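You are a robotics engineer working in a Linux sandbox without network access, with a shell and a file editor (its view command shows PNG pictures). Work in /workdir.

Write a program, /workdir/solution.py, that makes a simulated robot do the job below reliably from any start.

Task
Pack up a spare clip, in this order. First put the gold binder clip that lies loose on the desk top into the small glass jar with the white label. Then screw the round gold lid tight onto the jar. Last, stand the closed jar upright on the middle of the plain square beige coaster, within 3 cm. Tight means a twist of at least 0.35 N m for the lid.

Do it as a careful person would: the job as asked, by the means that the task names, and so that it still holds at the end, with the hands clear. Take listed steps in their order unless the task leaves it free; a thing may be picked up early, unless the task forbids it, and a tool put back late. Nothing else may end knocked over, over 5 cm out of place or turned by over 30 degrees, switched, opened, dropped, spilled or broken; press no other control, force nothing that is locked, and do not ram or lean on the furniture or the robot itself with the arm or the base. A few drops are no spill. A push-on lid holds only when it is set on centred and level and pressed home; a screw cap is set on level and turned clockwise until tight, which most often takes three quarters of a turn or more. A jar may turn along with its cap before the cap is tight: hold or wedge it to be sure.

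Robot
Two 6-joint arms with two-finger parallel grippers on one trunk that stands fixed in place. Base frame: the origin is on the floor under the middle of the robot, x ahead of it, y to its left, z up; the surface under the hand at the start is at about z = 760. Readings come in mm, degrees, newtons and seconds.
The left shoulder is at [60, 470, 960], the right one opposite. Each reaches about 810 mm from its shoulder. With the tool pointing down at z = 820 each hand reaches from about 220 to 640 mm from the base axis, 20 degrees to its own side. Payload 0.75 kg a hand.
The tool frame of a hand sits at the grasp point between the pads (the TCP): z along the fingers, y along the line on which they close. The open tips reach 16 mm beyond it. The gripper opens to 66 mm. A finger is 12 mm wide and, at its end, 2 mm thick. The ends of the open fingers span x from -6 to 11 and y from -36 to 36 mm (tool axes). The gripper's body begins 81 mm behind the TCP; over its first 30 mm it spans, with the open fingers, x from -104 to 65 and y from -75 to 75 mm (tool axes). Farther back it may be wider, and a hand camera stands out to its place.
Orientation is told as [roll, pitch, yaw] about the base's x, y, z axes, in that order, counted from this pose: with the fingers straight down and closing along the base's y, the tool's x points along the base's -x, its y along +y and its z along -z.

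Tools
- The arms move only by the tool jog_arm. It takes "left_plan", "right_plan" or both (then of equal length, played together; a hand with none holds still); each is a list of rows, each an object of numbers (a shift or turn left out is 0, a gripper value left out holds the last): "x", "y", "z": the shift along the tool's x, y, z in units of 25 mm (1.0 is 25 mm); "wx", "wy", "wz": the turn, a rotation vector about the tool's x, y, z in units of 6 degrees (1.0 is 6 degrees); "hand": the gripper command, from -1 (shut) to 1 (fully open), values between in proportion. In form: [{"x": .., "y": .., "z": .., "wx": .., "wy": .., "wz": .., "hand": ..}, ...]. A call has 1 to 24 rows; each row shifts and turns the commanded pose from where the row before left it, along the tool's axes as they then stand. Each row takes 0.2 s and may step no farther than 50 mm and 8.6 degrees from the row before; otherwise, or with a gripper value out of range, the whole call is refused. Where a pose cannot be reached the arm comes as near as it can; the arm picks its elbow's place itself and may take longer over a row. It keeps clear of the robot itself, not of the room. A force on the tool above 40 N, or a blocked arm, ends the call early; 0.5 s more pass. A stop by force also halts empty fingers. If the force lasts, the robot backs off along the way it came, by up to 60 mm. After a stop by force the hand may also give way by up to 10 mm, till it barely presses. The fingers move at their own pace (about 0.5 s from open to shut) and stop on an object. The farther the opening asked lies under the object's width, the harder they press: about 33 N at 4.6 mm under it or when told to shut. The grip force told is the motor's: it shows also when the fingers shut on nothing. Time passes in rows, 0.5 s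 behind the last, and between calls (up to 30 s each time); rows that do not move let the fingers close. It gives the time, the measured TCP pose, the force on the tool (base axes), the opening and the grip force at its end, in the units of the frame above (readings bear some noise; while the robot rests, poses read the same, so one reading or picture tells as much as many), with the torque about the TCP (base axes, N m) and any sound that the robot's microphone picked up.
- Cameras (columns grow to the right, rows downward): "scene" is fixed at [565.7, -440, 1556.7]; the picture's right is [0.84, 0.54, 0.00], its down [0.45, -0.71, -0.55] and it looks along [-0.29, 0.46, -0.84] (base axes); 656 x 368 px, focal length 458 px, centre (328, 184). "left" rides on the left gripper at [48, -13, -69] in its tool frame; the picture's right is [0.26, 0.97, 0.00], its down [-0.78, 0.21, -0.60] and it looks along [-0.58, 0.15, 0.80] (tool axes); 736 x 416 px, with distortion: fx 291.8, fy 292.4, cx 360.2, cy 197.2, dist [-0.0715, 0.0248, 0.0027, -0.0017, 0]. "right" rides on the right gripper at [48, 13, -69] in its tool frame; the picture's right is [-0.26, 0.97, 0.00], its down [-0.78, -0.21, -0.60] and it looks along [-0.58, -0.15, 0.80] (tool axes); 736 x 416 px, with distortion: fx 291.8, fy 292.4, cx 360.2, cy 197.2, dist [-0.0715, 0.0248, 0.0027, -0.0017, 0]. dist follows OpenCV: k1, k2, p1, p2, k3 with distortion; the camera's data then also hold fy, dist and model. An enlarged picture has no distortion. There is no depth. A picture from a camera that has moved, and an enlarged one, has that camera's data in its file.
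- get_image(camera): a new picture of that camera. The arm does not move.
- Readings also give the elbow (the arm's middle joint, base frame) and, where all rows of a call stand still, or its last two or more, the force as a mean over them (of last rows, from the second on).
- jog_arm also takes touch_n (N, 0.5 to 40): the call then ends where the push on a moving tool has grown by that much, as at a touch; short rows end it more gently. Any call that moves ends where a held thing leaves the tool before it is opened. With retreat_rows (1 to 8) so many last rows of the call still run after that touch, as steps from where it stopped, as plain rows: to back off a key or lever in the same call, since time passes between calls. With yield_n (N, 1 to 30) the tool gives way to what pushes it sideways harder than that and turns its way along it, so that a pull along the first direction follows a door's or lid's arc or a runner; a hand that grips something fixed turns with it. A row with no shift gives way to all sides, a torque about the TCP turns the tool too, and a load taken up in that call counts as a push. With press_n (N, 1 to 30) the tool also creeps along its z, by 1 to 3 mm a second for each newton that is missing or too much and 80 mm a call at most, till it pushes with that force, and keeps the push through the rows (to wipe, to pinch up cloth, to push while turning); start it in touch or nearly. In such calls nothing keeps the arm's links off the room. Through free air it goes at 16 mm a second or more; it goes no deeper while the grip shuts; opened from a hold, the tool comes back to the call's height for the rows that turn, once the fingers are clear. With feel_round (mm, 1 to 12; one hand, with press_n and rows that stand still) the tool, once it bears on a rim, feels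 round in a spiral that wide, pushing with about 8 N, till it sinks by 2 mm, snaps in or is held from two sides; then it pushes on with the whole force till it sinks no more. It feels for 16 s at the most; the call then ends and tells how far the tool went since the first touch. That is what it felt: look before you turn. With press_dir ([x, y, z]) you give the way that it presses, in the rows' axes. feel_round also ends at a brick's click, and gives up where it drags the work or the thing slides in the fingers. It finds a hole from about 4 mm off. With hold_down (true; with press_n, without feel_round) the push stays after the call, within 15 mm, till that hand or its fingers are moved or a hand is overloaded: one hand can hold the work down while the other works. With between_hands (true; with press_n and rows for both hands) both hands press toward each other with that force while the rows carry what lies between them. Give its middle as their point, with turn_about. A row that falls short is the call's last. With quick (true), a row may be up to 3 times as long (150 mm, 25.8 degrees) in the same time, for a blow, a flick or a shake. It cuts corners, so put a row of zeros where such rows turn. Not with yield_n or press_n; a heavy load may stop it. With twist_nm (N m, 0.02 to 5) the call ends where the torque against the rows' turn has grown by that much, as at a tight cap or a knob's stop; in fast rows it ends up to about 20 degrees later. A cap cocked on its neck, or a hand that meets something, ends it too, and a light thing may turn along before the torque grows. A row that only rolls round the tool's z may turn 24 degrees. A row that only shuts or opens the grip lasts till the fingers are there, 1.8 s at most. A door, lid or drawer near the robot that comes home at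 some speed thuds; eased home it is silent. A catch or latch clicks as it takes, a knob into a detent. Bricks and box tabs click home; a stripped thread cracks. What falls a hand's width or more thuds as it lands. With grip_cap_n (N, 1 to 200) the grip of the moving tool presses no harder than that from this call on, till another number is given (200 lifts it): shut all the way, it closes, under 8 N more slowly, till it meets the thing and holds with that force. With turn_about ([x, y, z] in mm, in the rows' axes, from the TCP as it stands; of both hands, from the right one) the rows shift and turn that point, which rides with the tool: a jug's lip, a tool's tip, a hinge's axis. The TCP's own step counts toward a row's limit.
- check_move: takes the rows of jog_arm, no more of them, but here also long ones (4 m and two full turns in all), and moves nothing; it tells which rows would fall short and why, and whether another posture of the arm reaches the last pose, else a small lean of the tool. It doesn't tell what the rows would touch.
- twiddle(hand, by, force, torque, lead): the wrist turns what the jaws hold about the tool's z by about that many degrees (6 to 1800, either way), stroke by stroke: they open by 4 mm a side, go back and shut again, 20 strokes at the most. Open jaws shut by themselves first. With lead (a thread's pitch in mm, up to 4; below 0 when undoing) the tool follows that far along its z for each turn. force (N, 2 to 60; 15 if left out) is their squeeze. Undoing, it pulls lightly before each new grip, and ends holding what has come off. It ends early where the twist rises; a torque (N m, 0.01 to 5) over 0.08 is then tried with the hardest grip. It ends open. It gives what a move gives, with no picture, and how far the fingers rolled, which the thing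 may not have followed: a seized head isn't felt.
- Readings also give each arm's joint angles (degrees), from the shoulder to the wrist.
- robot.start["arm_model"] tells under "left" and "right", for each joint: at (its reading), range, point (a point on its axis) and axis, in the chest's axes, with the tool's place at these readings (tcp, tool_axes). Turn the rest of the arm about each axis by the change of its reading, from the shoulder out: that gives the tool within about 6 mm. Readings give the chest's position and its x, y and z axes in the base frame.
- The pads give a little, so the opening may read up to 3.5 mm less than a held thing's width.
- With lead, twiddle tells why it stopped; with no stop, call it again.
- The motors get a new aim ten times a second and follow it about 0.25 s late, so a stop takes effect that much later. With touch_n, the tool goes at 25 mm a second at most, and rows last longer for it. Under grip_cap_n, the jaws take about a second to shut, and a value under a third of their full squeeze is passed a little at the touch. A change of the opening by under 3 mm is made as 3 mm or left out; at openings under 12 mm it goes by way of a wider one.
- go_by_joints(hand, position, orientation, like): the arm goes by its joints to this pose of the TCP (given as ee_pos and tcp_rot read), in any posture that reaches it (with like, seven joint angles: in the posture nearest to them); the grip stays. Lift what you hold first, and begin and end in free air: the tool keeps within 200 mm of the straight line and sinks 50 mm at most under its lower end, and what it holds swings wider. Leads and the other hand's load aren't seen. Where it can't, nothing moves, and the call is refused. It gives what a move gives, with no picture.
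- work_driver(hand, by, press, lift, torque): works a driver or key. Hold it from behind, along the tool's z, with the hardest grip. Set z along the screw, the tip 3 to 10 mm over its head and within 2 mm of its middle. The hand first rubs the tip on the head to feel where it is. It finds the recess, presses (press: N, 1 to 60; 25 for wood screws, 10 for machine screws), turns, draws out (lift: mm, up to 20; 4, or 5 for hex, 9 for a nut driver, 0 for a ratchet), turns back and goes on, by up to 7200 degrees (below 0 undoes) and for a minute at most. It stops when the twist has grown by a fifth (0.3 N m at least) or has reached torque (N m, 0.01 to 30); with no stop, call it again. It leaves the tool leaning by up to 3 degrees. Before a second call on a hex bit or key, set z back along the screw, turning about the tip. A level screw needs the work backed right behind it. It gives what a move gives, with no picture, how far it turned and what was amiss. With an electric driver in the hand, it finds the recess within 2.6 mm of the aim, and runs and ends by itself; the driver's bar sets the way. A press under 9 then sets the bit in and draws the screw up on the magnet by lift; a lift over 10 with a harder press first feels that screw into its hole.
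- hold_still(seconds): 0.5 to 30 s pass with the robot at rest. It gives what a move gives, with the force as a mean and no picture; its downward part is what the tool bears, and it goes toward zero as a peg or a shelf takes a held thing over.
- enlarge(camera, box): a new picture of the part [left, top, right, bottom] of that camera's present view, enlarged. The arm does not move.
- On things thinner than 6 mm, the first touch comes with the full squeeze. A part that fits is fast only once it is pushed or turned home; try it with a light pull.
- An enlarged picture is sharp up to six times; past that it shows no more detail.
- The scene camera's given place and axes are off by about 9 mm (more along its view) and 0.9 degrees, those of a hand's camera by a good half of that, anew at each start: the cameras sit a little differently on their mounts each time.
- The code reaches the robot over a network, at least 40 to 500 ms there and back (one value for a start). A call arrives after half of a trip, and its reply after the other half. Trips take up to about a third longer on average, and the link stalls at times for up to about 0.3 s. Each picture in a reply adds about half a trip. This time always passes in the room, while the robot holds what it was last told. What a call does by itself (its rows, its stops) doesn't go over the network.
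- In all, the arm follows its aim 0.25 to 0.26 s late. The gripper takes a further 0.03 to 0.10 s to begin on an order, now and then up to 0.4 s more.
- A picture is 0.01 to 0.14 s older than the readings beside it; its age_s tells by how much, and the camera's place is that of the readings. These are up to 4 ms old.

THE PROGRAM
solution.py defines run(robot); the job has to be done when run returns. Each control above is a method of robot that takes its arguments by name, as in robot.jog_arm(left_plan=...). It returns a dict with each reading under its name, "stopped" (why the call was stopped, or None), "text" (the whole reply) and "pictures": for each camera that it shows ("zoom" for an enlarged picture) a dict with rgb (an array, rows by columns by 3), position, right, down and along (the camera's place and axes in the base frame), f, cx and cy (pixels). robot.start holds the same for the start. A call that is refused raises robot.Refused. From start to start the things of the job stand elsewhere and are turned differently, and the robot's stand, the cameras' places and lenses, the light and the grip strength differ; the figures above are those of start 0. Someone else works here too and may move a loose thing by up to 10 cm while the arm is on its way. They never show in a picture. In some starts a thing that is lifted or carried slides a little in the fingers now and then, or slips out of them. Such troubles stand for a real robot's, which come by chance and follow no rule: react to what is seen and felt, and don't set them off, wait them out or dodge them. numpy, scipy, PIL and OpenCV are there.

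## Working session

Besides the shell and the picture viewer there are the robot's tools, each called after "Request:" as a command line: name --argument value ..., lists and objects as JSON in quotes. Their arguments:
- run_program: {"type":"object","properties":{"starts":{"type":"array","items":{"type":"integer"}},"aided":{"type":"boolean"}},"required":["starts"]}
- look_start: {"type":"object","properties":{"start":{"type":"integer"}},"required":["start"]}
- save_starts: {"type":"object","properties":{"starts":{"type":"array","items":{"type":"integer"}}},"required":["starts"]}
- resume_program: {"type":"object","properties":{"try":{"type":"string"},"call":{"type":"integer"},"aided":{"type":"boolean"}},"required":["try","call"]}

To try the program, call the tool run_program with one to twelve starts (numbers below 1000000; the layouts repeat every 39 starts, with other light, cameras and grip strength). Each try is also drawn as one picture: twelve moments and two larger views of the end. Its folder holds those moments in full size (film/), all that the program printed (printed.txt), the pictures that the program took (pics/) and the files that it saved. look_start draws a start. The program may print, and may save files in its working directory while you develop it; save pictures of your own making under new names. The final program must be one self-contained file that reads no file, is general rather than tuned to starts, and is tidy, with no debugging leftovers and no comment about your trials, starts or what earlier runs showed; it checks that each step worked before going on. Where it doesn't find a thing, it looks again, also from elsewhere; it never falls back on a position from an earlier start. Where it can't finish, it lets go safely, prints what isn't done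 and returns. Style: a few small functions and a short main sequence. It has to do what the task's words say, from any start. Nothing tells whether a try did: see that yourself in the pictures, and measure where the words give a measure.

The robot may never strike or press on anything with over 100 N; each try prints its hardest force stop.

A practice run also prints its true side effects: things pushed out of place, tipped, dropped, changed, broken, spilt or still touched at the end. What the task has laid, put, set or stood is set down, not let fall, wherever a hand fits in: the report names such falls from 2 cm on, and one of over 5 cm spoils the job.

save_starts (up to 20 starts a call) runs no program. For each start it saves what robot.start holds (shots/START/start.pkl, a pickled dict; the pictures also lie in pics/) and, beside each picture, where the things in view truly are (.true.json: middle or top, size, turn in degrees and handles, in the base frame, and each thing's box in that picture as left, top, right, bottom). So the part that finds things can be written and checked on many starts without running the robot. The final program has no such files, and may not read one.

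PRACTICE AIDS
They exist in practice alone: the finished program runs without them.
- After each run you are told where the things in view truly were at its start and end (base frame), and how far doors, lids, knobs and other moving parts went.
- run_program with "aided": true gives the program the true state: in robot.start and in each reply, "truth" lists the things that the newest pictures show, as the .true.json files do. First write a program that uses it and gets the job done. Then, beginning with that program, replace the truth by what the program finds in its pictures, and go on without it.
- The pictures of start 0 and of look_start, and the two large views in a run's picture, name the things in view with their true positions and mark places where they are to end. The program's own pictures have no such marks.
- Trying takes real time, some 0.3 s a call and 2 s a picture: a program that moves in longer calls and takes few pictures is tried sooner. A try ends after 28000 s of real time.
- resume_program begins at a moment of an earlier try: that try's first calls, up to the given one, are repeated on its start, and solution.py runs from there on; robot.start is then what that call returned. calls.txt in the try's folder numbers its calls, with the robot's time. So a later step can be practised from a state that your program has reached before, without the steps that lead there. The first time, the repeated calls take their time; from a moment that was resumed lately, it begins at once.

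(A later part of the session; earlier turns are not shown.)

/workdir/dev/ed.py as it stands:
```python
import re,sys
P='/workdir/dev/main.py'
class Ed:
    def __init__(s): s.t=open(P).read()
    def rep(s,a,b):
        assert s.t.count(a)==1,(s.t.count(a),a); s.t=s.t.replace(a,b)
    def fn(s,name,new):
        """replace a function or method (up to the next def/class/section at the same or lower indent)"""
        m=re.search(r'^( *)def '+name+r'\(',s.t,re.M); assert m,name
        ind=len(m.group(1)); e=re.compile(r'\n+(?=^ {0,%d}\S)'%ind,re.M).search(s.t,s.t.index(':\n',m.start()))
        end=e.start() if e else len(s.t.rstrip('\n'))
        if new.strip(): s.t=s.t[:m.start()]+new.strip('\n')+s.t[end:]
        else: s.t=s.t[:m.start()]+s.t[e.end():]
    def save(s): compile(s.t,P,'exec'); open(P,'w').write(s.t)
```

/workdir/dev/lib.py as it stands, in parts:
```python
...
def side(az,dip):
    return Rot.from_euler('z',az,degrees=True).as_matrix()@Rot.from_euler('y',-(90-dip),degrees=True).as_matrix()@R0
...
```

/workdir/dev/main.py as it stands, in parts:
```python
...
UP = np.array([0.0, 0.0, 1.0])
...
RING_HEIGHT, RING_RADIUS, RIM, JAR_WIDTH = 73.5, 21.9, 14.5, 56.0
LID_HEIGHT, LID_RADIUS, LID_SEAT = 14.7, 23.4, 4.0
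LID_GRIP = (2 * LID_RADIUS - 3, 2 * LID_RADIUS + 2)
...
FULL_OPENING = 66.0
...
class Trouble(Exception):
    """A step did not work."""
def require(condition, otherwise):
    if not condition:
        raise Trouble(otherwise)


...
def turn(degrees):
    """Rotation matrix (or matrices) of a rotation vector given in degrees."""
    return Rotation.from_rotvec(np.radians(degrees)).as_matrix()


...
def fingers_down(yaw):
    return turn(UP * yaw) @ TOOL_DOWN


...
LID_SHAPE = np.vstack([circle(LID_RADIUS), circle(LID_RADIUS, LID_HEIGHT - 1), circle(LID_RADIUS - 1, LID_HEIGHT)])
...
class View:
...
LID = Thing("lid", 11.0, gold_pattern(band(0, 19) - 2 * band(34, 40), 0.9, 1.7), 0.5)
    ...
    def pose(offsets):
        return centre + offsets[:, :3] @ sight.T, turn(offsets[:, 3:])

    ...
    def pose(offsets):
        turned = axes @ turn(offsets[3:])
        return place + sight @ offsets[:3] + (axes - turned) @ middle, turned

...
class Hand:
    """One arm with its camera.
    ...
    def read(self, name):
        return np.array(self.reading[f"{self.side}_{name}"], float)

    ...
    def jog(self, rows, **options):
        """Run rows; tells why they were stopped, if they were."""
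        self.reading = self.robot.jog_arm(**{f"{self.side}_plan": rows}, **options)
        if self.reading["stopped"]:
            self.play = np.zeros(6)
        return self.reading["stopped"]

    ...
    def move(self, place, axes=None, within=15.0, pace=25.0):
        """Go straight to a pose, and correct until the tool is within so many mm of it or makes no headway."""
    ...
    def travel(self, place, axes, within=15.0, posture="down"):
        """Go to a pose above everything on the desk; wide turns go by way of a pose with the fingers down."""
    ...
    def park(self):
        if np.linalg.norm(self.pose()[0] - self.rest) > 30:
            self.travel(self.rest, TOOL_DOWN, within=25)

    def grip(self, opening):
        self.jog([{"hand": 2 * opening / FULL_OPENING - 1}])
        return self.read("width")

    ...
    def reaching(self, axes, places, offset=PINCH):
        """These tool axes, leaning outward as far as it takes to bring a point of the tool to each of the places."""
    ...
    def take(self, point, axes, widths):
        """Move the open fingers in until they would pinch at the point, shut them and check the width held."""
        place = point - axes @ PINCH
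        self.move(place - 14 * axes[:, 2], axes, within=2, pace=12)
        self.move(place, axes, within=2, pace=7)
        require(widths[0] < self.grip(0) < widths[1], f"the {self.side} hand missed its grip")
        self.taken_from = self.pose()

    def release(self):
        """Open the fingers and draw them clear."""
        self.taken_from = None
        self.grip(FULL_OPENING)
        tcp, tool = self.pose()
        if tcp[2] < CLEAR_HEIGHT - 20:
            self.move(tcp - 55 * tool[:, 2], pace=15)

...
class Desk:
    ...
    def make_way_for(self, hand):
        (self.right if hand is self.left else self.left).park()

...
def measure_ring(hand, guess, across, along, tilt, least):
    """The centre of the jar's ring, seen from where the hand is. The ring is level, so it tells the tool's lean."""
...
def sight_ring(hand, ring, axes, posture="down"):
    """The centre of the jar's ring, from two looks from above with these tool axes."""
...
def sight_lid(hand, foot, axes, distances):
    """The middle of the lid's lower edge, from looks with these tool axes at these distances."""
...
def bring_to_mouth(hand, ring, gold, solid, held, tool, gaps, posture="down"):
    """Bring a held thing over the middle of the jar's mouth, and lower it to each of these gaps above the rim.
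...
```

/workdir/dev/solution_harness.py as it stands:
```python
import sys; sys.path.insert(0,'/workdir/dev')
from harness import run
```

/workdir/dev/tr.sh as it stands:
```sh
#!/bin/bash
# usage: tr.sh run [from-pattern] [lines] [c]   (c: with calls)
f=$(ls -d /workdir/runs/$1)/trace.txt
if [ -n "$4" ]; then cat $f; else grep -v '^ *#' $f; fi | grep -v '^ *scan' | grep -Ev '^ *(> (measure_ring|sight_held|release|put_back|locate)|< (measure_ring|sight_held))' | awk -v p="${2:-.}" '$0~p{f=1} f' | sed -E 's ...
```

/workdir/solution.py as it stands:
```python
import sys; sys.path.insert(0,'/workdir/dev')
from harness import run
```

```bash
cd /workdir && sed -n 345,612p dev/main.py
```

```text
        require(len(near), "the fingertips do not show")
        corners.append(corner)
        shown.append(near[np.argmax(near @ outward)])
    return np.array(corners), np.array(shown)


# ---------------------------------------------------------------- hands

def clear_height(axes):
    """How high a tool with these axes has to be for the whole hand to pass over everything."""
    return CLEAR_HEIGHT - (HAND_CORNERS @ axes[2]).min()


class Hand:
    """One arm with its camera.

    Its readings tell shifts well, but the tool leans by some degrees; `leans` makes up for that, for each posture.
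    Its joints stick until their aim is some way ahead; `play` keeps track of how far ahead each aim is.
    """

    def __init__(self, robot, side):
        self.robot, self.side, self.reading = robot, side, robot.start
        self.model = robot.start["arm_model"][side]
        self.chest = np.array(robot.start["chest position"])
        self.shoulder = self.chest + self.model["point"][1]
        self.outer = np.sign(self.shoulder[1])
        self.rest = np.array([260.0, self.outer * 340, 980.0])
        self.leans, self.posture, self.play = {"down": np.eye(3)}, "down", np.zeros(6)
        self.taken_from = None
        self.camera = View(robot.start["pictures"][side])
        tcp, tool = self.pose()
        self.mount, self.mount_axes = (self.camera.place - tcp) @ tool, tool.T @ self.camera.axes
        self.mount_error = np.zeros(3)

    @property
    def lean(self):
        return self.leans.get(self.posture, self.leans["down"])

    def read(self, name):
        return np.array(self.reading[f"{self.side}_{name}"], float)

    def pose(self):
        tool = Rotation.from_euler("xyz", self.read("tcp_rot"), degrees=True).as_matrix() @ TOOL_DOWN
        return self.read("ee_pos"), self.lean @ tool

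    def jacobian(self):
        """Shift (mm) and turn (rad) of the tool for a turn (rad) of each joint that moves."""
        rotation, offset, columns = np.eye(3), self.chest, []
        for joint in (0, 1, 3, 4, 5, 6):
            axis, point = unit(np.array(self.model["axis"][joint])), np.array(self.model["point"][joint])
            pivot = offset + rotation @ point
            columns.append([*np.cross(rotation @ axis, self.read("ee_pos") - pivot), *rotation @ axis])
            rotation = rotation @ turn(axis * (self.read("joint angles")[joint] - self.model["at"][joint]))
            offset = pivot - rotation @ point
        return np.array(columns).T

    def joint_turns(self, place, axes, lever=200.0, bounds=(-np.inf, np.inf)):
        """About how far (rad) each joint has to turn to reach a pose; a turn counts like a shift on that lever."""
        tcp, tool = self.pose()
        weights = np.array([1, 1, 0.5, lever, lever, lever])
        change = np.r_[place - tcp, np.radians(turn_vector(axes @ tool.T))]
        return lsq_linear(self.jacobian() * weights[:, None], change * weights, bounds).x

    def nearly(self, place, axes):
        """The pose nearest to this one that the arm reaches without turning its sticky shoulder back."""
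        bounds = np.array([[-1.0], [1.0]]).repeat(6, axis=1)
        bounds[int(self.play[1] < 0), 1] = 0
        tcp, tool = self.pose()
        change = self.jacobian() @ self.joint_turns(place, axes, 50.0, bounds)
        return tcp + change[:3], turn(np.degrees(change[3:])) @ tool

    def half_play(self):
        """Half the dead band (rad) of each joint; the shoulder's grows with the load of a stretched arm."""
        tcp, tool = self.pose()
        return np.radians([0.1, 0.45 + apart(tcp + tool @ WRIST, self.shoulder) / 740, 0.15, 0.05, 0.08, 0.1])

    def jog(self, rows, **options):
        """Run rows; tells why they were stopped, if they were."""
        self.reading = self.robot.jog_arm(**{f"{self.side}_plan": rows}, **options)
        if self.reading["stopped"]:
            self.play = np.zeros(6)
        return self.reading["stopped"]

    def stride(self, place, axes, pace):
        """One straight pass to a pose, with the joints' play taken up at its start."""
        tcp, tool = start, start_axes = self.pose()
        spin, turns = turn_vector(axes @ tool.T), self.joint_turns(place, axes)
        play = np.where(np.abs(turns) > np.radians(0.12), np.sign(turns) * self.half_play(), self.play)
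        extra = self.jacobian() @ (play - self.play)
        count, rows = int(max(np.linalg.norm(place - tcp) / pace, np.linalg.norm(spin) / 5.5)) + 1, []
        for part in np.linspace(0, 1, count + 1):
            point = start + (place - start) * part + extra[:3]
            frame = turn(np.degrees(extra[3:])) @ turn(spin * part) @ start_axes
            step = np.r_[(point - tcp) @ self.lean.T @ tool / 25, turn_vector(tool.T @ frame) / 6]
            rows.append(dict(zip(("x", "y", "z", "wx", "wy", "wz"), step.tolist())))
            tcp, tool = point, frame
        for first in range(0, len(rows), 23):
            stopped = self.jog(rows[first:first + 23] + [{}])
            require(not stopped, f"the {self.side} arm was stopped: {stopped}")
        self.play = np.clip(play + self.joint_turns(place, axes), -self.half_play(), self.half_play())

    def move(self, place, axes=None, within=15.0, pace=25.0):
        """Go straight to a pose, and correct until the tool is within so many mm of it or makes no headway."""
        aim = goal = place, self.pose()[1] if axes is None else axes
        shortfalls = []
        for _ in range(10):
            self.stride(*aim, pace)
            error = pose_error(self.pose(), goal)
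            if error < within:
                return
            shortfalls.append(aim[0] - self.pose()[0])
            if np.linalg.norm(np.sum(shortfalls[1:], axis=0)) > 15:
                break
            easy = self.nearly(*goal)
            aim = easy if pose_error(easy, goal) < 0.8 * within else goal
        require(error < within + 3, f"the {self.side} arm cannot reach {place.round()}")

    def swing(self, place, axes, bend):
        """Go by the joints, which lets the wrist pass through straight, to a pose with the wrist bent about so far."""
        before = self.read("joint angles")
        orientation = Rotation.from_matrix(self.lean.T @ axes @ TOOL_DOWN).as_euler("xyz", degrees=True)
        self.reading = self.robot.go_by_joints(hand=self.side, position=place.tolist(), orientation=orientation.tolist(),
                                               like=[*before[:4].tolist(), 0, bend, 0])
        require(not self.reading["stopped"], f"the {self.side} arm was stopped: {self.reading['stopped']}")
        self.play = np.clip(self.joint_turns(place, axes), -self.half_play(), self.half_play())

    def travel(self, place, axes, within=15.0, posture="down"):
        """Go to a pose above everything on the desk; wide turns go by way of a pose with the fingers down."""
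        tcp, tool = self.pose()
        if tcp[2] < clear_height(tool) - 15:
            self.move(at_height(tcp, clear_height(tool)))
        if posture != self.posture or np.linalg.norm(turn_vector(axes @ tool.T)) > 100:
            yaw = self.outward((tcp + place) / 2)
            station = at_height(self.shoulder + 470 * level(yaw), CLEAR_HEIGHT + 60)
            self.swing(station, fingers_down(yaw), bend=80)
            if posture == "side":
                self.swing(station, axes, bend=-30)
        self.posture = posture
        if place[2] < clear_height(axes) - 15:
            self.move(at_height(place, clear_height(axes)), axes)
        self.move(place, axes, within)

    def park(self):
        if np.linalg.norm(self.pose()[0] - self.rest) > 30:
            self.travel(self.rest, TOOL_DOWN, within=25)

    def grip(self, opening):
        self.jog([{"hand": 2 * opening / FULL_OPENING - 1}])
        return self.read("width")

    def outward(self, place):
        return heading(place - self.shoulder)

    def reaching(self, axes, places, offset=PINCH):
        """These tool axes, leaning outward as far as it takes to bring a point of the tool to each of the places."""
        across = np.cross(level(self.outward(np.mean(places, axis=0))), UP)
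        for tilt in range(46):
            leaning = turn(across * tilt) @ axes
            if np.linalg.norm(places + leaning @ (WRIST - offset) - self.shoulder, axis=-1).max() < WRIST_REACH:
                break
        return leaning

    def face(self, point, offset, within=15.0):
        """Travel until a point lies at that offset in the tool's axes, with the fingers about down."""
        axes = self.reaching(fingers_down(self.outward(point)), [point], np.array(offset))
        self.travel(point - axes @ offset, axes, within)

    def look(self, point, radius):
        """An enlarged picture of so many mm around a point, with the tool's pose at that moment."""
        tcp, tool = self.pose()
        self.camera.place, self.camera.axes = tcp + tool @ (self.mount + self.mount_error), tool @ self.mount_axes
        size = np.array(self.camera.rgb.shape[1::-1])
        half = size / 2 * np.clip(2 * radius * self.camera.scale(point) / size[1], 1 / 6, 1)
        middle = np.clip(self.camera.pixel(point), half, size - half)
        box = np.round(np.r_[middle - half, middle + half]).astype(int).tolist()
        view = View(self.robot.enlarge(camera=self.side, box=box)["pictures"]["zoom"])
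        read_tool = view.axes @ self.mount_axes.T
        view.tcp, view.tool = view.place - read_tool @ self.mount, self.lean @ read_tool
        view.place, view.axes = view.tcp + view.tool @ (self.mount + self.mount_error), view.tool @ self.mount_axes
        return view

    def calibrate(self):
        """Find where the camera sits on the hand, from the fingertips; only they stay dark over changing ground."""
        self.grip(FULL_OPENING)
        brightest = 0
        for x, y in ((300, 200), (360, 170), (330, 130)):
            self.travel(np.array([x, self.outer * y, CLEAR_HEIGHT + 20]), TOOL_DOWN)
            tcp, tool = self.pose()
            view = self.look(tcp + tool @ PINCH, 34)
            view.rgb = brightest = np.maximum(brightest, view.rgb)
        corners, shown = tip_corners(view, self.read("width"))
        fit = least_squares(lambda error: (view.pixel(corners - view.tool @ error) - shown).ravel(), np.zeros(3))
        self.mount_error = self.mount_error + fit.x

    def take(self, point, axes, widths):
        """Move the open fingers in until they would pinch at the point, shut them and check the width held."""
        place = point - axes @ PINCH
        self.move(place - 14 * axes[:, 2], axes, within=2, pace=12)
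        self.move(place, axes, within=2, pace=7)
        require(widths[0] < self.grip(0) < widths[1], f"the {self.side} hand missed its grip")
        self.taken_from = self.pose()

    def release(self):
        """Open the fingers and draw them clear."""
        self.taken_from = None
        self.grip(FULL_OPENING)
        tcp, tool = self.pose()
        if tcp[2] < CLEAR_HEIGHT - 20:
            self.move(tcp - 55 * tool[:, 2], pace=15)

    def put_back(self):
        """Set down what the hand still carries where it was taken, and let go."""
        if self.taken_from is not None and self.read("width") > 5:
            place, axes = self.taken_from
            if self.pose()[0][2] > place[2] + 50:
                self.travel(place + 25 * UP, axes)
            self.move(place + 25 * UP, axes, pace=15)
            self.move(place, axes, within=3, pace=8)
        self.release()


class Desk:
    """The two hands, where things were seen, and for each thing the places where it may be, likeliest first."""

    def __init__(self, robot):
        self.hands = self.left, self.right = Hand(robot, "left"), Hand(robot, "right")
        self.leads = {thing: [] for thing in (CLIP, LID, OPEN_JAR, CLOSED_JAR, COASTER)}
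        self.seen, self.jar = {}, OPEN_JAR

    def nearest(self, place):
        return min(self.hands, key=lambda hand: apart(place, hand.shoulder))

    def make_way_for(self, hand):
        (self.right if hand is self.left else self.left).park()

    def survey(self, x):
        """Look over the desk from three places at this distance from the robot."""
        views = []
        for hand, y in ((self.right, -170), (self.left, -10), (self.left, 150)):
            self.make_way_for(hand)
            hand.face(np.array([x, y, DESK]), [0, 0, 240], within=25)
            tcp, tool = hand.pose()
            for ahead in (60, 240):
                middle = tcp + tool @ [-ahead, 0, 240]
                views.append((hand.look(middle, 130), middle))
        for thing in self.leads:
            matches = sorted((scan(view, thing, middle, 240) for view, middle in views), key=lambda match: -match[0])
            self.leads[thing] = [place for score, place in matches[:4] if score > 0.7 * thing.least]

    def locate(self, thing, hand=None):
        """The place of a thing, as seen just now by a hand above it."""
        for lookout in (None, 240, 380, 300):
            if lookout:
                self.survey(lookout)
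            while self.leads[thing]:
                lead = self.leads[thing].pop(0)
                looker = hand or self.nearest(lead)
                self.make_way_for(looker)
                looker.face(lead, [-45, 0, 190 - thing.height / 2])
                score, place = scan(looker.look(lead, 100), thing, lead, 150)
                if score > thing.least:
                    self.expect(thing, place)
                    return place
        raise Trouble(f"the {thing.name} is not to be seen")

    def expect(self, thing, place):
        self.seen[thing] = at_height(place, DESK + thing.height)
        self.leads[thing] = [self.seen[thing]]
```

```bash
cd /workdir && ls runs | tail -8; dev/tr.sh '021*t23' . 230
```

```text
017_start0
018_start23
019_start23
019_start7
020_start0
020_start23
021_start0
021_start23
> prepare 
 > calibrate L
  TRUE binder clip [335, 112, 768] -149 0
  TRUE clip jar [390, 32, 804] -60 0
  TRUE chipboard blank [408, -199, 762] 25 0
  TRUE lid [470, 140, 767] -90 0
 mount [0. 3.4 3.2]
 > calibrate R
 mount [4.1 1.7 -1.9]
> put_clip_in_jar 
 > sight_clip 
   > survey 240
   leads clip ([343.3 89.1 768. ] [318.5 116.5 768. ] [345.5 91.1 768. ] [345.9 90.4 768. ])
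   leads lid ([449.5 141.5 771. ])
   leads jar ([394.3 17.1 833.5] [372.5 34.5 833.5] [397.5 14.1 833.5])
   leads closed jar ([384.5 56.5 848.5])
   leads coaster ([391.8 -191.4 764. ] [416.1 -225.1 764. ] [419.3 -231.2 764. ] [561.5 119.5 764. ])
  < locate [348.3 96.1 768. ]
  fit_solid v30 -> ([343. 96.8 756.9] R[0. 0. -60.5] 0.83)
  fit_solid v30 -> ([342.2 98. 761.3] R[0. 0. 119.6] 0.86)
  fit_solid v30 -> ([342.2 98. 761.3] R[0. 0. 119.6] 0.86)
  fit_solid v30 -> ([342.2 98. 761.3] R[0. 0. 119.6] 0.86)
  fit_solid v30 -> ([343. 96.8 756.9] R[0. 0. -60.5] 0.83)
  fit_solid v30 -> ([343. 96.8 756.9] R[0. 0. -60.5] 0.83)
  fit_clip v30 -> ([342.2 98. 761.3] R[0. 0. 119.6] 0.86)
 < sight_clip ([342.2 98. 761.3] R[0. 0. 119.6])
 < locate [474.5 130.5 771. ]
 < locate [398.9 -192.6 764. ]
 > make_room {L:660} (([330.4 118.8 827.1] 110) ([474.5 130.5 771. ] 70) ([398.9 -192.6 764. ] 95))
  < locate [394.3 22.1 833.5]
 > sight_jar L
  < locate [394.3 22.1 833.5]
  > sight_ring L [394.3 22.1 833.5] R[-0.5 -0.9 -53.3]
    fit_ring v43 -> ([390.4 24.3 834.3] n[-1.9 1.1] 0.89)
   lean R[1.1 1.9 0. ]
    fit_ring v45 -> ([387.1 25.6 833.5] n[-0.8 0.8] 0.86)
   lean R[1.9 2.7 0. ]
  < sight_ring [386.4 26.2 833. ]
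 < sight_jar [386.4 26.2 833. ]
 > sight_ring L [386.4 26.2 833. ] R[-99.1 7.5 141.5] tipped
   fit_ring v51 -> ([372.3 21.1 831.1] n[3.3 -2.3] 0.93)
  lean R[-0.5 -0.6 0. ]
   fit_ring v53 -> ([377.7 17.8 831.9] n[-0.2 0.2] 0.93)
  lean R[-0.3 -0.4 0. ]
 < sight_ring [377.6 18. 831.8]
 > pick_clip L
  > sight_clip L
   < locate [338.3 103.1 768. ]
   fit_solid v60 -> ([336.1 100.7 758.4] R[0. 0. -60.4] 0.87)
   fit_solid v60 -> ([335.5 101.7 762.1] R[0. 0. 119.2] 0.88)
   fit_solid v60 -> ([335.5 101.7 762.1] R[0. 0. 119.2] 0.88)
   fit_solid v60 -> ([335.5 101.7 762.1] R[0. 0. 119.2] 0.88)
   fit_solid v60 -> ([336.1 100.7 758.4] R[0. 0. -60.4] 0.87)
   fit_solid v60 -> ([336.1 100.7 758.3] R[0. 0. -60.4] 0.87)
   fit_clip v60 -> ([335.5 101.7 762.1] R[0. 0. 119.2] 0.88)
  < sight_clip ([335.5 101.7 762.1] R[0. 0. 119.2])
  fit_solid v67 -> ([334.2 101.6 763. ] R[0. 0. 119.1] 0.81)
  fit_solid v69 -> ([335. 100.5 762.1] R[0. 0. 119.1] 0.83)
  > take L [333.9 102.4 767.8] R[-10.6 -18.1 -60.2] (21.00 28.00)
   TRUE binder clip [337, 113, 768] -149 0
  TRUE binder clip [336, 113, 786] -149 0
   fit_solid v78 -> ([337. 99. 778.9] R[-0.1 -0.1 119. ] 0.84)
 < pick_clip ([-0.6 0.3 22.4] R[30.8 0. 177.4])
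 > bring_to_mouth L [377.6 18. 831.8] .. .. ([-0.6 0.3 22.4] R[30.8 0. 177.4]) R[-99.5 7.5 141.2] (8 -4) tipped
  TRUE binder clip [335, 113, 900] -149 0
  TRUE binder clip [331, 100, 943] -143 20
  TRUE binder clip [381, 46, 939] 103 82
  TRUE binder clip [387, 30, 944] 85 89
  TRUE binder clip [392, 32, 895] 84 91
   fit_solid v84 -> ([388.3 16.4 886.9] R[7.3 89.8 -6.9] 0.91)
  fit_ring v85 -> ([378.1 18.2 832. ] n[0. 0.] 0.77)
  TRUE binder clip [392, 33, 871] 84 91
  TRUE binder clip [391, 32, 871] 84 91
  TRUE binder clip [390, 34, 858] 84 91
  TRUE binder clip [391, 30, 860] 84 91
  TRUE binder clip [391, 30, 861] 85 92
  TRUE binder clip [391, 31, 860] 85 92
 < bring_to_mouth ([378.1 18.2 832. ] [0.1 0.4 21.2])
 TRUE binder clip [391, 31, 779] 85 90
 > clip_shows_in_jar L [378.1 18.2 832. ] -188.68
  fit_ring v96 -> ([383.7 17.9 836. ] n[-0.2 -6. ] 0.95)
 < clip_shows_in_jar True
> close_jar 
 > make_room {L:555 R:660} (([398.9 -192.6 764. ] 95) ([474.5 130.5 771. ] 105))
  > carry_jar L [350. 40. 760.]
   < locate [386.3 28.1 833.5]
   > sight_ring L [386.3 28.1 833.5] R[0. 0. -54.8]
     fit_ring v102 -> ([386.4 26.7 833.4] n[0.9 -0.9] 0.80)
    lean R[0.9 1.8 -0. ]
     fit_ring v104 -> ([387.4 25.3 833.2] n[-1.1 0.5] 0.78)
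    lean R[1.4 2.9 -0. ]
   < sight_ring [386.5 25.6 832.9]
   > take L [386.5 25.6 836.9] R[0. 0. -54.8] (38 50)
    TRUE clip jar [389, 31, 804] -59 0
   TRUE binder clip [387, 36, 793] 85 89
   TRUE clip jar [386, 36, 818] -59 1
   TRUE binder clip [391, 31, 805] 85 90
   TRUE clip jar [389, 31, 830] -59 0
   TRUE binder clip [358, 43, 807] 85 91
   TRUE clip jar [356, 44, 832] -59 1
   TRUE binder clip [354, 44, 786] 85 90
   TRUE clip jar [352, 44, 811] -59 0
   TRUE binder clip [355, 45, 785] 85 90
   TRUE clip jar [353, 45, 810] -59 0
   TRUE binder clip [357, 45, 779] 85 90
   TRUE clip jar [355, 45, 804] -60 1
    TRUE binder clip [357, 45, 779] 84 90
    TRUE clip jar [355, 46, 804] -60 0
 < locate [471.5 139.5 771. ]
 > sight_jar R
  < locate [344. 47. 833.5]
  > sight_ring R [344. 47. 833.5] R[4.8 -8.1 61.1]
    fit_ring v124 -> ([350.1 45.4 831.7] n[2.1 -1.9] 0.80)
   lean R[-1.9 -2.1 0. ]
    fit_ring v126 -> ([353.4 43.1 832.5] n[-0.7 -0.2] 0.85)
   lean R[-2.1 -1.4 0. ]
  < sight_ring [352.8 43. 832.3]
 < sight_jar [352.8 43. 832.3]
 > hold_jar R [352.8 43. 832.3]
   fit_ring v133 -> ([369.5 31.6 831.8] n[-2.1 1.7] 0.34)
  lean R[-0.3 0.7 0. ]
   fit_ring v135 -> ([369.7 36. 832.2] n[-1.9 0.7] 0.50)
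  lean R[0.3 2.6 0. ]
   fit_ring v137 -> ([367.9 34.8 831.7] n[0.1 -0.7] 0.43)
  lean R[-0.4 2.5 0. ]
  TRUE binder clip [356, 46, 779] 85 90
  TRUE clip jar [355, 46, 804] -59 0
 > seat_lid L [471.5 139.5 771. ] [352.8 43. 832.3] -74.70
  > sight_ring L [352.8 43. 832.3] R[0. 0. -74.7]
    fit_ring v141 -> ([351.6 40.6 833.4] n[1.8 0.3] 0.77)
   lean R[1.7 1.1 0. ]
    fit_ring v143 -> ([354.2 40.9 832.8] n[-0.5 0.1] 0.79)
   lean R[1.8 1.6 0. ]
  < sight_ring [353.7 41. 832.8]
  TRUE binder clip [357, 47, 779] 85 90
  TRUE clip jar [355, 47, 804] -59 0
  > sight_lid L [471.5 139.5 760. ] R[0. 0. -38.8] (135 75 42)
   TRUE clip jar [356, 47, 804] -59 0
   fit_solid v148 -> ([470.5 138.6 763.3] R[0. 0. 0.] 0.98)
   fit_solid v150 -> ([469.3 137.2 762.1] R[0. 0. 0.] 0.98)
   fit_solid v152 -> ([468.6 135.7 761.2] R[0. 0. 0.] 0.98)
  < sight_lid [468.6 135.7 761.2]
  > take L [468.6 135.7 765.2] R[0. 0. -38.8] (43.80 48.80)
   TRUE lid [470, 141, 768] -90 0
  > bring_to_mouth L [353.7 41. 832.8] .. .. ([2.3 -0.2 17.2] R[0.1 -0.1 -38.8]) R[0.2 0.1 -74.7] (7)
   TRUE lid [473, 137, 899] -90 1
   TRUE lid [357, 47, 908] -126 2
   TRUE lid [356, 47, 885] -126 1
    fit_solid v161 -> ([354.5 41. 879.2] R[0.2 -0.3 -36.1] 0.88)
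   fit_ring v162 -> ([354.7 41.5 832.8] n[0. 0.] 0.31)
   TRUE lid [357, 46, 861] -126 1
   TRUE lid [357, 47, 859] -126 1
  < bring_to_mouth ([354.7 41.5 832.8] [2.6 0.2 16.6])
  TRUE binder clip [360, 46, 779] 82 89
  TRUE clip jar [360, 45, 804] -61 1
  TRUE lid [360, 45, 847] -126 1
   TRUE binder clip [359, 46, 779] 82 90
   TRUE clip jar [358, 46, 804] -60 0
   TRUE lid [359, 46, 847] -126 0
   TRUE lid [358, 46, 847] -126 0
 < seat_lid [358.5 38.6 840.6]
 > screw_lid L [358.5 38.6 840.6] 100.30
  TRUE binder clip [359, 46, 779] 83 90
  TRUE lid [358, 46, 847] -125 0
  > sight_lid L [358.5 38.6 840.6] R[0. 0. 100.3] (75 48)
   fit_solid v172 -> ([359. 35.9 842.6] R[0. 0. 0.] 0.95)
   fit_solid v174 -> ([358.6 35.3 842.5] R[0. 0. 0.] 0.92)
  < sight_lid [358.6 35.3 842.5]
  > take L [358.6 35.3 845.5] R[0. 0. 100.3] (43.80 48.80)
   TRUE binder clip [359, 46, 779] 82 90
  TRUE lid [358, 46, 846] 145 0
  twist L -> 0.11
  > regrip L 100.30
   TRUE binder clip [359, 46, 779] 83 90
  TRUE binder clip [360, 46, 779] 82 90
  TRUE clip jar [359, 46, 804] -60 0
  TRUE lid [359, 46, 845] 56 0
  twist L -> 0.06
  > regrip L 100.30
   TRUE clip jar [358, 46, 804] -60 0
   TRUE lid [358, 46, 845] 56 0
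   TRUE clip jar [359, 46, 804] -60 0
   TRUE lid [359, 46, 845] 56 0
  TRUE binder clip [360, 45, 779] 82 90
  TRUE lid [359, 46, 844] -25 0
  > regrip L 100.30
   TRUE binder clip [360, 46, 779] 82 90
  > tighten L 0.08
   twist L -> 0.35
   TRUE binder clip [360, 45, 779] 82 90
   TRUE lid [359, 46, 844] -26 0
   twist L -> 0.54
   TRUE lid [359, 46, 844] -27 0
   TRUE clip jar [359, 46, 804] -61 0
   TRUE lid [359, 45, 844] -27 0
   twist L -> 0.52
   TRUE lid [359, 46, 844] -28 0
   twist L -> 0.61
  < tighten 0.53
> stand_jar_on_coaster 
 > make_room {R:680} ()
 < locate [404.9 -198.7 764. ]
 > carry_jar R [404.9 -198.7 764. ]
  < locate [351.5 43.6 848.5]
  > sight_lid R [351.5 43.6 837.5] R[4. -8.4 50.9] (85 48)
   fit_solid v214 -> ([353.6 40.6 840. ] R[0. 0. 0.] 0.86)
   fit_solid v217 -> ([354.5 40.6 839.2] R[0. 0. 0.] 0.85)
  < sight_lid [354.5 40.6 839.2]
  > take R [354.5 40.6 841.2] R[4. -8.4 50.9] (38 50)
   TRUE binder clip [359, 46, 779] 82 91
   TRUE clip jar [358, 46, 804] -61 1
   TRUE lid [358, 46, 844] -28 1
  TRUE binder clip [357, 42, 791] 82 90
  TRUE clip jar [356, 42, 816] -61 2
  TRUE lid [356, 44, 856] -28 2
  TRUE binder clip [359, 45, 802] 82 91
  TRUE clip jar [358, 45, 827] -61 1
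  TRUE lid [358, 46, 867] -28 1
  TRUE binder clip [408, -190, 812] 83 90
  TRUE clip jar [407, -190, 837] -60 1
  TRUE lid [408, -191, 877] -27 1
  TRUE binder clip [411, -195, 807] 82 91
  TRUE clip jar [410, -195, 832] -61 1
  TRUE lid [409, -195, 872] -28 1
  TRUE binder clip [411, -195, 793] 83 91
  TRUE clip jar [410, -195, 818] -60 1
  TRUE lid [409, -195, 858] -27 1
  TRUE binder clip [407, -195, 787] 83 90
  TRUE clip jar [406, -195, 812] -60 1
  TRUE lid [406, -194, 852] -27 1
```

View /workdir/start0/pics/000_scene.png

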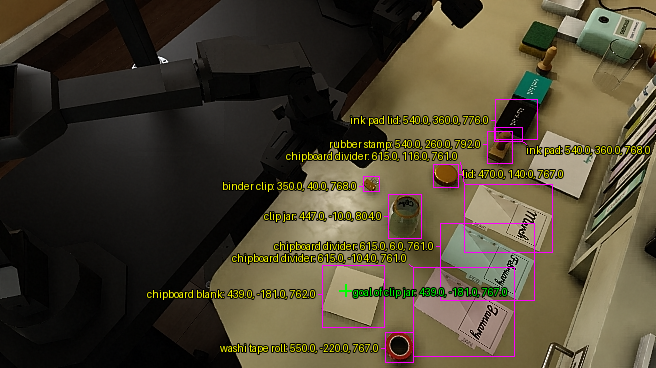

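```bash
cd /workdir && cat > dev/e.py <<'EOF'
from ed import Ed
e=Ed()
e.rep('''        """Go to a pose above everything on the desk; wide turns go by way of a pose with the fingers down."""
        tcp, tool = self.pose()
''','''        """Go to a pose above everything on the desk; wide turns go by way of a pose with the fingers down.

        The other hand makes way first, unless it holds the jar from the side.
        """
        if place is not self.rest and self.partner.posture != "side":
            self.partner.park()
        tcp, tool = self.pose()
''')
e.rep("        self.taken_from = None\n        self.camera","        self.partner = self.taken_from = None\n        self.camera")
e.rep('''Hand(robot, "right")
''','''Hand(robot, "right")
        self.left.partner, self.right.partner = self.right, self.left
''')
e.fn('make_way_for','')
e.rep("            self.make_way_for(hand)\n","")
e.rep("                self.make_way_for(looker)\n","")
e.rep("    left.park()\n    right.release()\n","    left.park()\n    right.release()\n    right.park()\n")
e.rep("measure_ring(hand, ring, 26, 14, 3, least=0.5)","measure_ring(hand, ring, 45, 18, 4, least=0.5)")
e.rep("((85, 0, (32, 0, 0.7)), (54, 10, (12, 10, 2)), (38, 14, (6, 4, 1.5)))","((85, -4, (36, 0, 0.7)), (54, 10, (12, 12, 3)), (38, 14, (6, 4, 1.5)))")
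e.fn('seat_lid','''
def seat_lid(hand, lid, ring, yaw):
    """Take the lid off the desk and, with the hand at this yaw, set it over the jar's neck."""
    outward = hand.outward(lid)
    axes, swivel = hand.reaching(fingers_down(outward), [lid]), turn(UP * (yaw - outward))
    ring = sight_ring(hand, ring, swivel @ axes)
    foot = lid - LID.height * UP
    hand.travel(foot - axes @ [2, 0, 135], axes)
    foot = sight_lid(hand, foot, axes, (135, 75, 42))
    hand.take(foot + 4 * UP, axes, LID_GRIP)
    tcp, tool = hand.pose()
    held = (foot - tcp) @ tool, tool.T
    ring, place = bring_to_mouth(hand, ring, LID_SHAPE, LID_SHAPE, held, swivel @ tool, (7,))
    start = hand.pose()
    for seeking in ({}, {"feel_round": 5}, {"feel_round": 7}):
        hand.jog([{}] * 10, press_n=5, press_dir=(-UP @ hand.pose()[1]).tolist(), **seeking)
        tcp, tool = hand.pose()
        foot = tcp + tool @ place
        require(hand.read("width") > LID_RADIUS, "the lid slipped out of the fingers")
        if foot[2] - ring[2] < RIM - 4:
            hand.release()
            return foot
        hand.move(tcp + 10 * UP, pace=8)
        hand.move(*start, within=1.5, pace=8)
    raise Trouble("the lid does not go over the neck")
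''')
e.fn('regrip','''
def regrip(hand, grasp):
    """Let go of the lid, turn back to the grasp's pose and take hold again."""
    hand.grip(FULL_OPENING)
    hand.move(*grasp, within=2)
    require(LID_GRIP[0] < hand.grip(0) < LID_GRIP[1], "the fingers lost the lid")
''')
e.rep('''    hand.taken_from = None
    idle = []
''','''    grasp, hand.taken_from, idle = hand.taken_from, None, []
''')
e.rep("        regrip(hand, yaw)\n        if resisted","        regrip(hand, grasp)\n        if resisted")
e.rep("            regrip(hand, yaw)\n","            regrip(hand, grasp)\n")
e.save()
EOF
cd dev && python e.py && cd .. && cp dev/solution_harness.py solution.py
```

```text
(no output)
```

Request:
run_program --starts '[0,1,2,4,5,6]' --aided true

```text
start 0: the program ran to its end; ended at 543 s after 327 calls; force stops 0; side effects: none; picture: runs/022_start0/film.png
truly, at the start (base frame, mm): binder clip middle [350.0, 40.0, 768.0], turned 165.0 degrees; clip jar middle [447.0, -10.0, 804.0], turned -160.0 degrees; chipboard blank middle [439.0, -181.0, 762.0], turned -76.0 degrees; lid middle [470.0, 140.0, 767.0], turned -90.0 degrees; washi tape roll middle [550.0, -220.0, 767.0], turned -90.0 degrees; rubber stamp middle [540.0, 260.0, 792.0], turned -90.0 degrees; chipboard divider middle [615.0, -104.0, 761.0], turned -92.0 degrees; ink pad lid middle [540.0, 360.0, 776.0], turned -90.0 degrees; chipboard divider middle [615.0, 6.0, 761.0], turned -90.0 degrees; ink pad middle [540.0, 360.0, 768.0], turned -90.0 degrees; chipboard divider middle [615.0, 116.0, 761.0], turned -88.0 degrees
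truly, at the end (base frame, mm): binder clip middle [441.0, -185.0, 776.0], turned 34.0 degrees; bead jar top [442.0, -180.0, 768.0], turned -177.0 degrees; clip jar middle [442.0, -180.0, 808.0], turned -177.0 degrees; chipboard blank middle [439.0, -181.0, 762.0], turned -76.0 degrees; lid middle [442.0, -180.0, 848.0], turned -47.0 degrees; ink pad lid middle [540.0, 360.0, 776.0], turned -90.0 degrees; rubber stamp middle [540.0, 260.0, 792.0], turned -90.0 degrees; ink pad middle [540.0, 360.0, 768.0], turned -90.0 degrees; washi tape roll middle [550.0, -220.0, 767.0], turned -90.0 degrees; ink pad lid middle [540.0, 470.0, 776.0], turned -90.0 degrees; ink pad middle [540.0, 470.0, 768.0], turned -90.0 degrees; ink blending tool middle [540.0, 560.0, 795.0], turned -90.0 degrees; paint brush middle [280.0, 700.0, 764.0], turned -90.0 degrees; sponge middle [495.0, 645.0, 776.0]
truly, parts that move: hutch drawer slides from 0 (shut) to 164 (open) mm: 0 at the start, 0 to 0 on the way, 0 at the end
Retreating: the left arm cannot reach [352.  43. 856.]
Done.

start 1: the program ran to its end; ended at 451 s after 255 calls; force stops 0; side effects: none; picture: runs/022_start1/film.png
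truly, at the start (base frame, mm): binder clip middle [318.0, -32.0, 768.0], turned -133.0 degrees; bead jar top [472.0, 3.0, 764.0], turned -45.0 degrees; clip jar middle [472.0, 3.0, 804.0], turned -45.0 degrees; chipboard blank middle [442.0, -133.0, 762.0], turned 161.0 degrees; lid middle [470.0, 90.0, 767.0], turned -90.0 degrees; rubber stamp middle [540.0, 210.0, 792.0], turned -90.0 degrees; ink pad lid middle [540.0, 310.0, 776.0], turned -90.0 degrees; ink pad middle [540.0, 310.0, 768.0], turned -90.0 degrees; chipboard divider middle [615.0, 66.0, 761.0], turned -88.0 degrees; ink pad lid middle [540.0, 420.0, 776.0], turned -90.0 degrees; ink pad middle [540.0, 420.0, 768.0], turned -90.0 degrees; chipboard divider middle [615.0, -44.0, 761.0], turned -90.0 degrees; day planner pad middle [665.0, 250.0, 764.0], turned -90.0 degrees
truly, at the end (base frame, mm): binder clip middle [440.0, -136.0, 783.0], turned 84.0 degrees; bead jar top [440.0, -136.0, 768.0], turned -48.0 degrees; clip jar middle [440.0, -136.0, 808.0], turned -48.0 degrees; chipboard blank middle [442.0, -133.0, 762.0], turned 161.0 degrees; lid middle [440.0, -136.0, 848.0], turned -30.0 degrees; ink pad lid middle [540.0, 310.0, 776.0], turned -90.0 degrees; ink pad lid middle [540.0, 420.0, 776.0], turned -90.0 degrees; ink pad middle [540.0, 310.0, 768.0], turned -90.0 degrees; ink pad middle [540.0, 420.0, 768.0], turned -90.0 degrees; rubber stamp middle [540.0, 210.0, 792.0], turned -90.0 degrees; washi tape roll middle [550.0, -270.0, 767.0], turned -90.0 degrees; paint brush middle [280.0, 650.0, 764.0], turned -90.0 degrees; sponge middle [495.0, 595.0, 776.0]
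truly, parts that move: hutch drawer slides from 0 (shut) to 164 (open) mm: 0 at the start, 0 to 0 on the way, 0 at the end
Done.

start 2: the program ran to its end; ended at 380 s after 223 calls; force stops 0; side effects: none; picture: runs/022_start2/film.png
truly, at the start (base frame, mm): binder clip middle [346.0, 44.0, 768.0], turned 170.0 degrees; bead jar top [427.0, -1.0, 764.0], turned 174.0 degrees; clip jar middle [427.0, -1.0, 804.0], turned 174.0 degrees; chipboard blank middle [348.0, -182.0, 762.0], turned -67.0 degrees; lid middle [470.0, 140.0, 767.0], turned -90.0 degrees; washi tape roll middle [550.0, -220.0, 767.0], turned -90.0 degrees; rubber stamp middle [540.0, 260.0, 792.0], turned -90.0 degrees; chipboard divider middle [615.0, -104.0, 761.0], turned -92.0 degrees; chipboard divider middle [615.0, 6.0, 761.0], turned -90.0 degrees; chipboard divider middle [615.0, 116.0, 761.0], turned -88.0 degrees; ink pad lid middle [540.0, 360.0, 776.0], turned -90.0 degrees; ink pad middle [540.0, 360.0, 768.0], turned -90.0 degrees
truly, at the end (base frame, mm): binder clip middle [346.0, 44.0, 768.0], turned 170.0 degrees; bead jar top [310.0, -62.0, 764.0], turned 174.0 degrees; clip jar middle [310.0, -62.0, 804.0], turned 174.0 degrees; chipboard blank middle [348.0, -182.0, 762.0], turned -67.0 degrees; ink pad lid middle [540.0, 360.0, 776.0], turned -90.0 degrees; ink pad middle [540.0, 360.0, 768.0], turned -90.0 degrees; rubber stamp middle [540.0, 260.0, 792.0], turned -90.0 degrees; lid middle [470.0, 140.0, 767.0], turned -90.0 degrees; ink pad lid middle [540.0, 470.0, 776.0], turned -90.0 degrees; washi tape roll middle [550.0, -220.0, 767.0], turned -90.0 degrees; ink blending tool middle [540.0, 560.0, 795.0], turned -90.0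 degrees; paint brush middle [280.0, 700.0, 764.0], turned -90.0 degrees; sponge middle [495.0, 645.0, 776.0]
truly, parts that move: hutch drawer slides from 0 (shut) to 164 (open) mm: 0 at the start, 0 to 0 on the way, 0 at the end
Retreating: the left arm cannot reach [287. -58. 887.]
Retreating: the left arm cannot reach [287. -57. 887.]
Retreating: the left arm cannot reach [289. -57. 888.]
Retreating: the left arm cannot reach [288. -57. 888.]
Retreating: the left arm cannot reach [288. -58. 887.]
Not done: put clip in jar, close jar, stand jar on coaster

start 4: the program ran to its end; ended at 428 s after 259 calls; force stops 0; side effects: none; picture: runs/022_start4/film.png
truly, at the start (base frame, mm): binder clip middle [349.0, -4.0, 768.0], turned -145.0 degrees; bead jar top [457.0, 84.0, 764.0], turned -4.0 degrees; clip jar middle [457.0, 84.0, 804.0], turned -4.0 degrees; chipboard blank middle [439.0, -42.0, 762.0], turned 2.0 degrees; lid middle [470.0, 190.0, 767.0], turned -90.0 degrees; washi tape roll middle [550.0, -170.0, 767.0], turned -90.0 degrees; rubber stamp middle [540.0, 310.0, 792.0], turned -90.0 degrees; chipboard divider middle [615.0, -54.0, 761.0], turned -92.0 degrees; chipboard divider middle [615.0, 56.0, 761.0], turned -90.0 degrees; ink pad lid middle [540.0, 410.0, 776.0], turned -90.0 degrees; ink pad middle [540.0, 410.0, 768.0], turned -90.0 degrees; chipboard divider middle [615.0, 166.0, 761.0], turned -88.0 degrees; day planner pad middle [665.0, 350.0, 764.0], turned -90.0 degrees
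truly, at the end (base frame, mm): binder clip middle [442.0, -41.0, 783.0], turned 87.0 degrees; bead jar top [442.0, -41.0, 768.0], turned -10.0 degrees; clip jar middle [442.0, -41.0, 808.0], turned -10.0 degrees; chipboard blank middle [439.0, -42.0, 762.0], turned 2.0 degrees; rubber stamp middle [540.0, 310.0, 792.0], turned -90.0 degrees; ink pad lid middle [540.0, 410.0, 776.0], turned -90.0 degrees; ink pad middle [540.0, 410.0, 768.0], turned -90.0 degrees; lid middle [442.0, -41.0, 848.0], turned -37.0 degrees; washi tape roll middle [550.0, -170.0, 767.0], turned -90.0 degrees
truly, parts that move: hutch drawer slides from 0 (shut) to 164 (open) mm: 0 at the start, 0 to 0 on the way, 0 at the end
Done.

start 5: the program ran to its end; ended at 463 s after 259 calls; force stops 0; side effects: none; picture: runs/022_start5/film.png
truly, at the start (base frame, mm): binder clip middle [242.0, -30.0, 768.0], turned 45.0 degrees; bead jar top [351.0, 68.0, 764.0], turned -69.0 degrees; clip jar middle [351.0, 68.0, 804.0], turned -69.0 degrees; chipboard blank middle [471.0, -40.0, 762.0], turned 46.0 degrees; washi tape roll middle [550.0, -170.0, 767.0], turned -90.0 degrees; lid middle [470.0, 190.0, 767.0], turned -90.0 degrees; chipboard divider middle [615.0, -54.0, 761.0], turned -92.0 degrees; chipboard divider middle [615.0, 56.0, 761.0], turned -90.0 degrees; rubber stamp middle [540.0, 310.0, 792.0], turned -90.0 degrees; chipboard divider middle [615.0, 166.0, 761.0], turned -88.0 degrees; ink pad lid middle [540.0, 410.0, 776.0], turned -90.0 degrees
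truly, at the end (base frame, mm): binder clip middle [242.0, -30.0, 768.0], turned 45.0 degrees; bead jar top [351.0, 68.0, 764.0], turned -69.0 degrees; clip jar middle [351.0, 68.0, 804.0], turned -69.0 degrees; chipboard blank middle [471.0, -40.0, 762.0], turned 46.0 degrees; lid middle [470.0, 190.0, 767.0], turned -90.0 degrees; rubber stamp middle [540.0, 310.0, 792.0], turned -90.0 degrees; ink pad lid middle [540.0, 410.0, 776.0], turned -90.0 degrees; ink pad middle [540.0, 410.0, 768.0], turned -90.0 degrees; ink pad lid middle [540.0, 520.0, 776.0], turned -90.0 degrees; ink pad middle [540.0, 520.0, 768.0], turned -90.0 degrees; washi tape roll middle [550.0, -170.0, 767.0], turned -90.0 degrees; ink blending tool middle [540.0, 610.0, 795.0], turned -90.0 degrees
truly, parts that move: hutch drawer slides from 0 (shut) to 164 (open) mm: 0 at the start, 0 to 0 on the way, 0 at the end
Retreating: the left arm cannot reach [333.  89. 878.]
Retreating: the left arm cannot reach [333.  88. 879.]
Retreating: the left arm cannot reach [235. -17. 792.]
Retreating: the left arm cannot reach [235. -17. 792.]
Retreating: the left arm cannot reach [333.  89. 878.]
Not done: put clip in jar, close jar, stand jar on coaster

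start 6: the program ran to its end; ended at 431 s after 273 calls; force stops 0; side effects: none; picture: runs/022_start6/film.png
truly, at the start (base frame, mm): binder clip middle [338.0, -71.0, 768.0], turned -102.0 degrees; bead jar top [433.0, -40.0, 764.0], turned 81.0 degrees; clip jar middle [433.0, -40.0, 804.0], turned 81.0 degrees; chipboard blank middle [399.0, -158.0, 762.0], turned 20.0 degrees; lid middle [470.0, 140.0, 767.0], turned -90.0 degrees; washi tape roll middle [550.0, -220.0, 767.0], turned -90.0 degrees; rubber stamp middle [540.0, 260.0, 792.0], turned -90.0 degrees; chipboard divider middle [615.0, 116.0, 761.0], turned -88.0 degrees; chipboard divider middle [615.0, 6.0, 761.0], turned -90.0 degrees; ink pad lid middle [540.0, 360.0, 776.0], turned -90.0 degrees; chipboard divider middle [615.0, -104.0, 761.0], turned -92.0 degrees; ink pad middle [540.0, 360.0, 768.0], turned -90.0 degrees; artificial succulent middle [695.0, -403.0, 827.0], turned -90.0 degrees; day planner pad middle [665.0, 300.0, 764.0], turned -90.0 degrees
truly, at the end (base frame, mm): binder clip middle [405.0, -154.0, 783.0], turned 39.0 degrees; bead jar top [397.0, -158.0, 768.0], turned 77.0 degrees; clip jar middle [397.0, -158.0, 808.0], turned 77.0 degrees; chipboard blank middle [399.0, -158.0, 762.0], turned 20.0 degrees; lid middle [397.0, -158.0, 848.0], turned -31.0 degrees; ink pad lid middle [540.0, 360.0, 776.0], turned -90.0 degrees; ink pad middle [540.0, 360.0, 768.0], turned -90.0 degrees; rubber stamp middle [540.0, 260.0, 792.0], turned -90.0 degrees; ink pad lid middle [540.0, 470.0, 776.0], turned -90.0 degrees; washi tape roll middle [550.0, -220.0, 767.0], turned -90.0 degrees; sponge middle [495.0, 645.0, 776.0]
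truly, parts that move: hutch drawer slides from 0 (shut) to 164 (open) mm: 0 at the start, 0 to 0 on the way, 0 at the end
Done.
```

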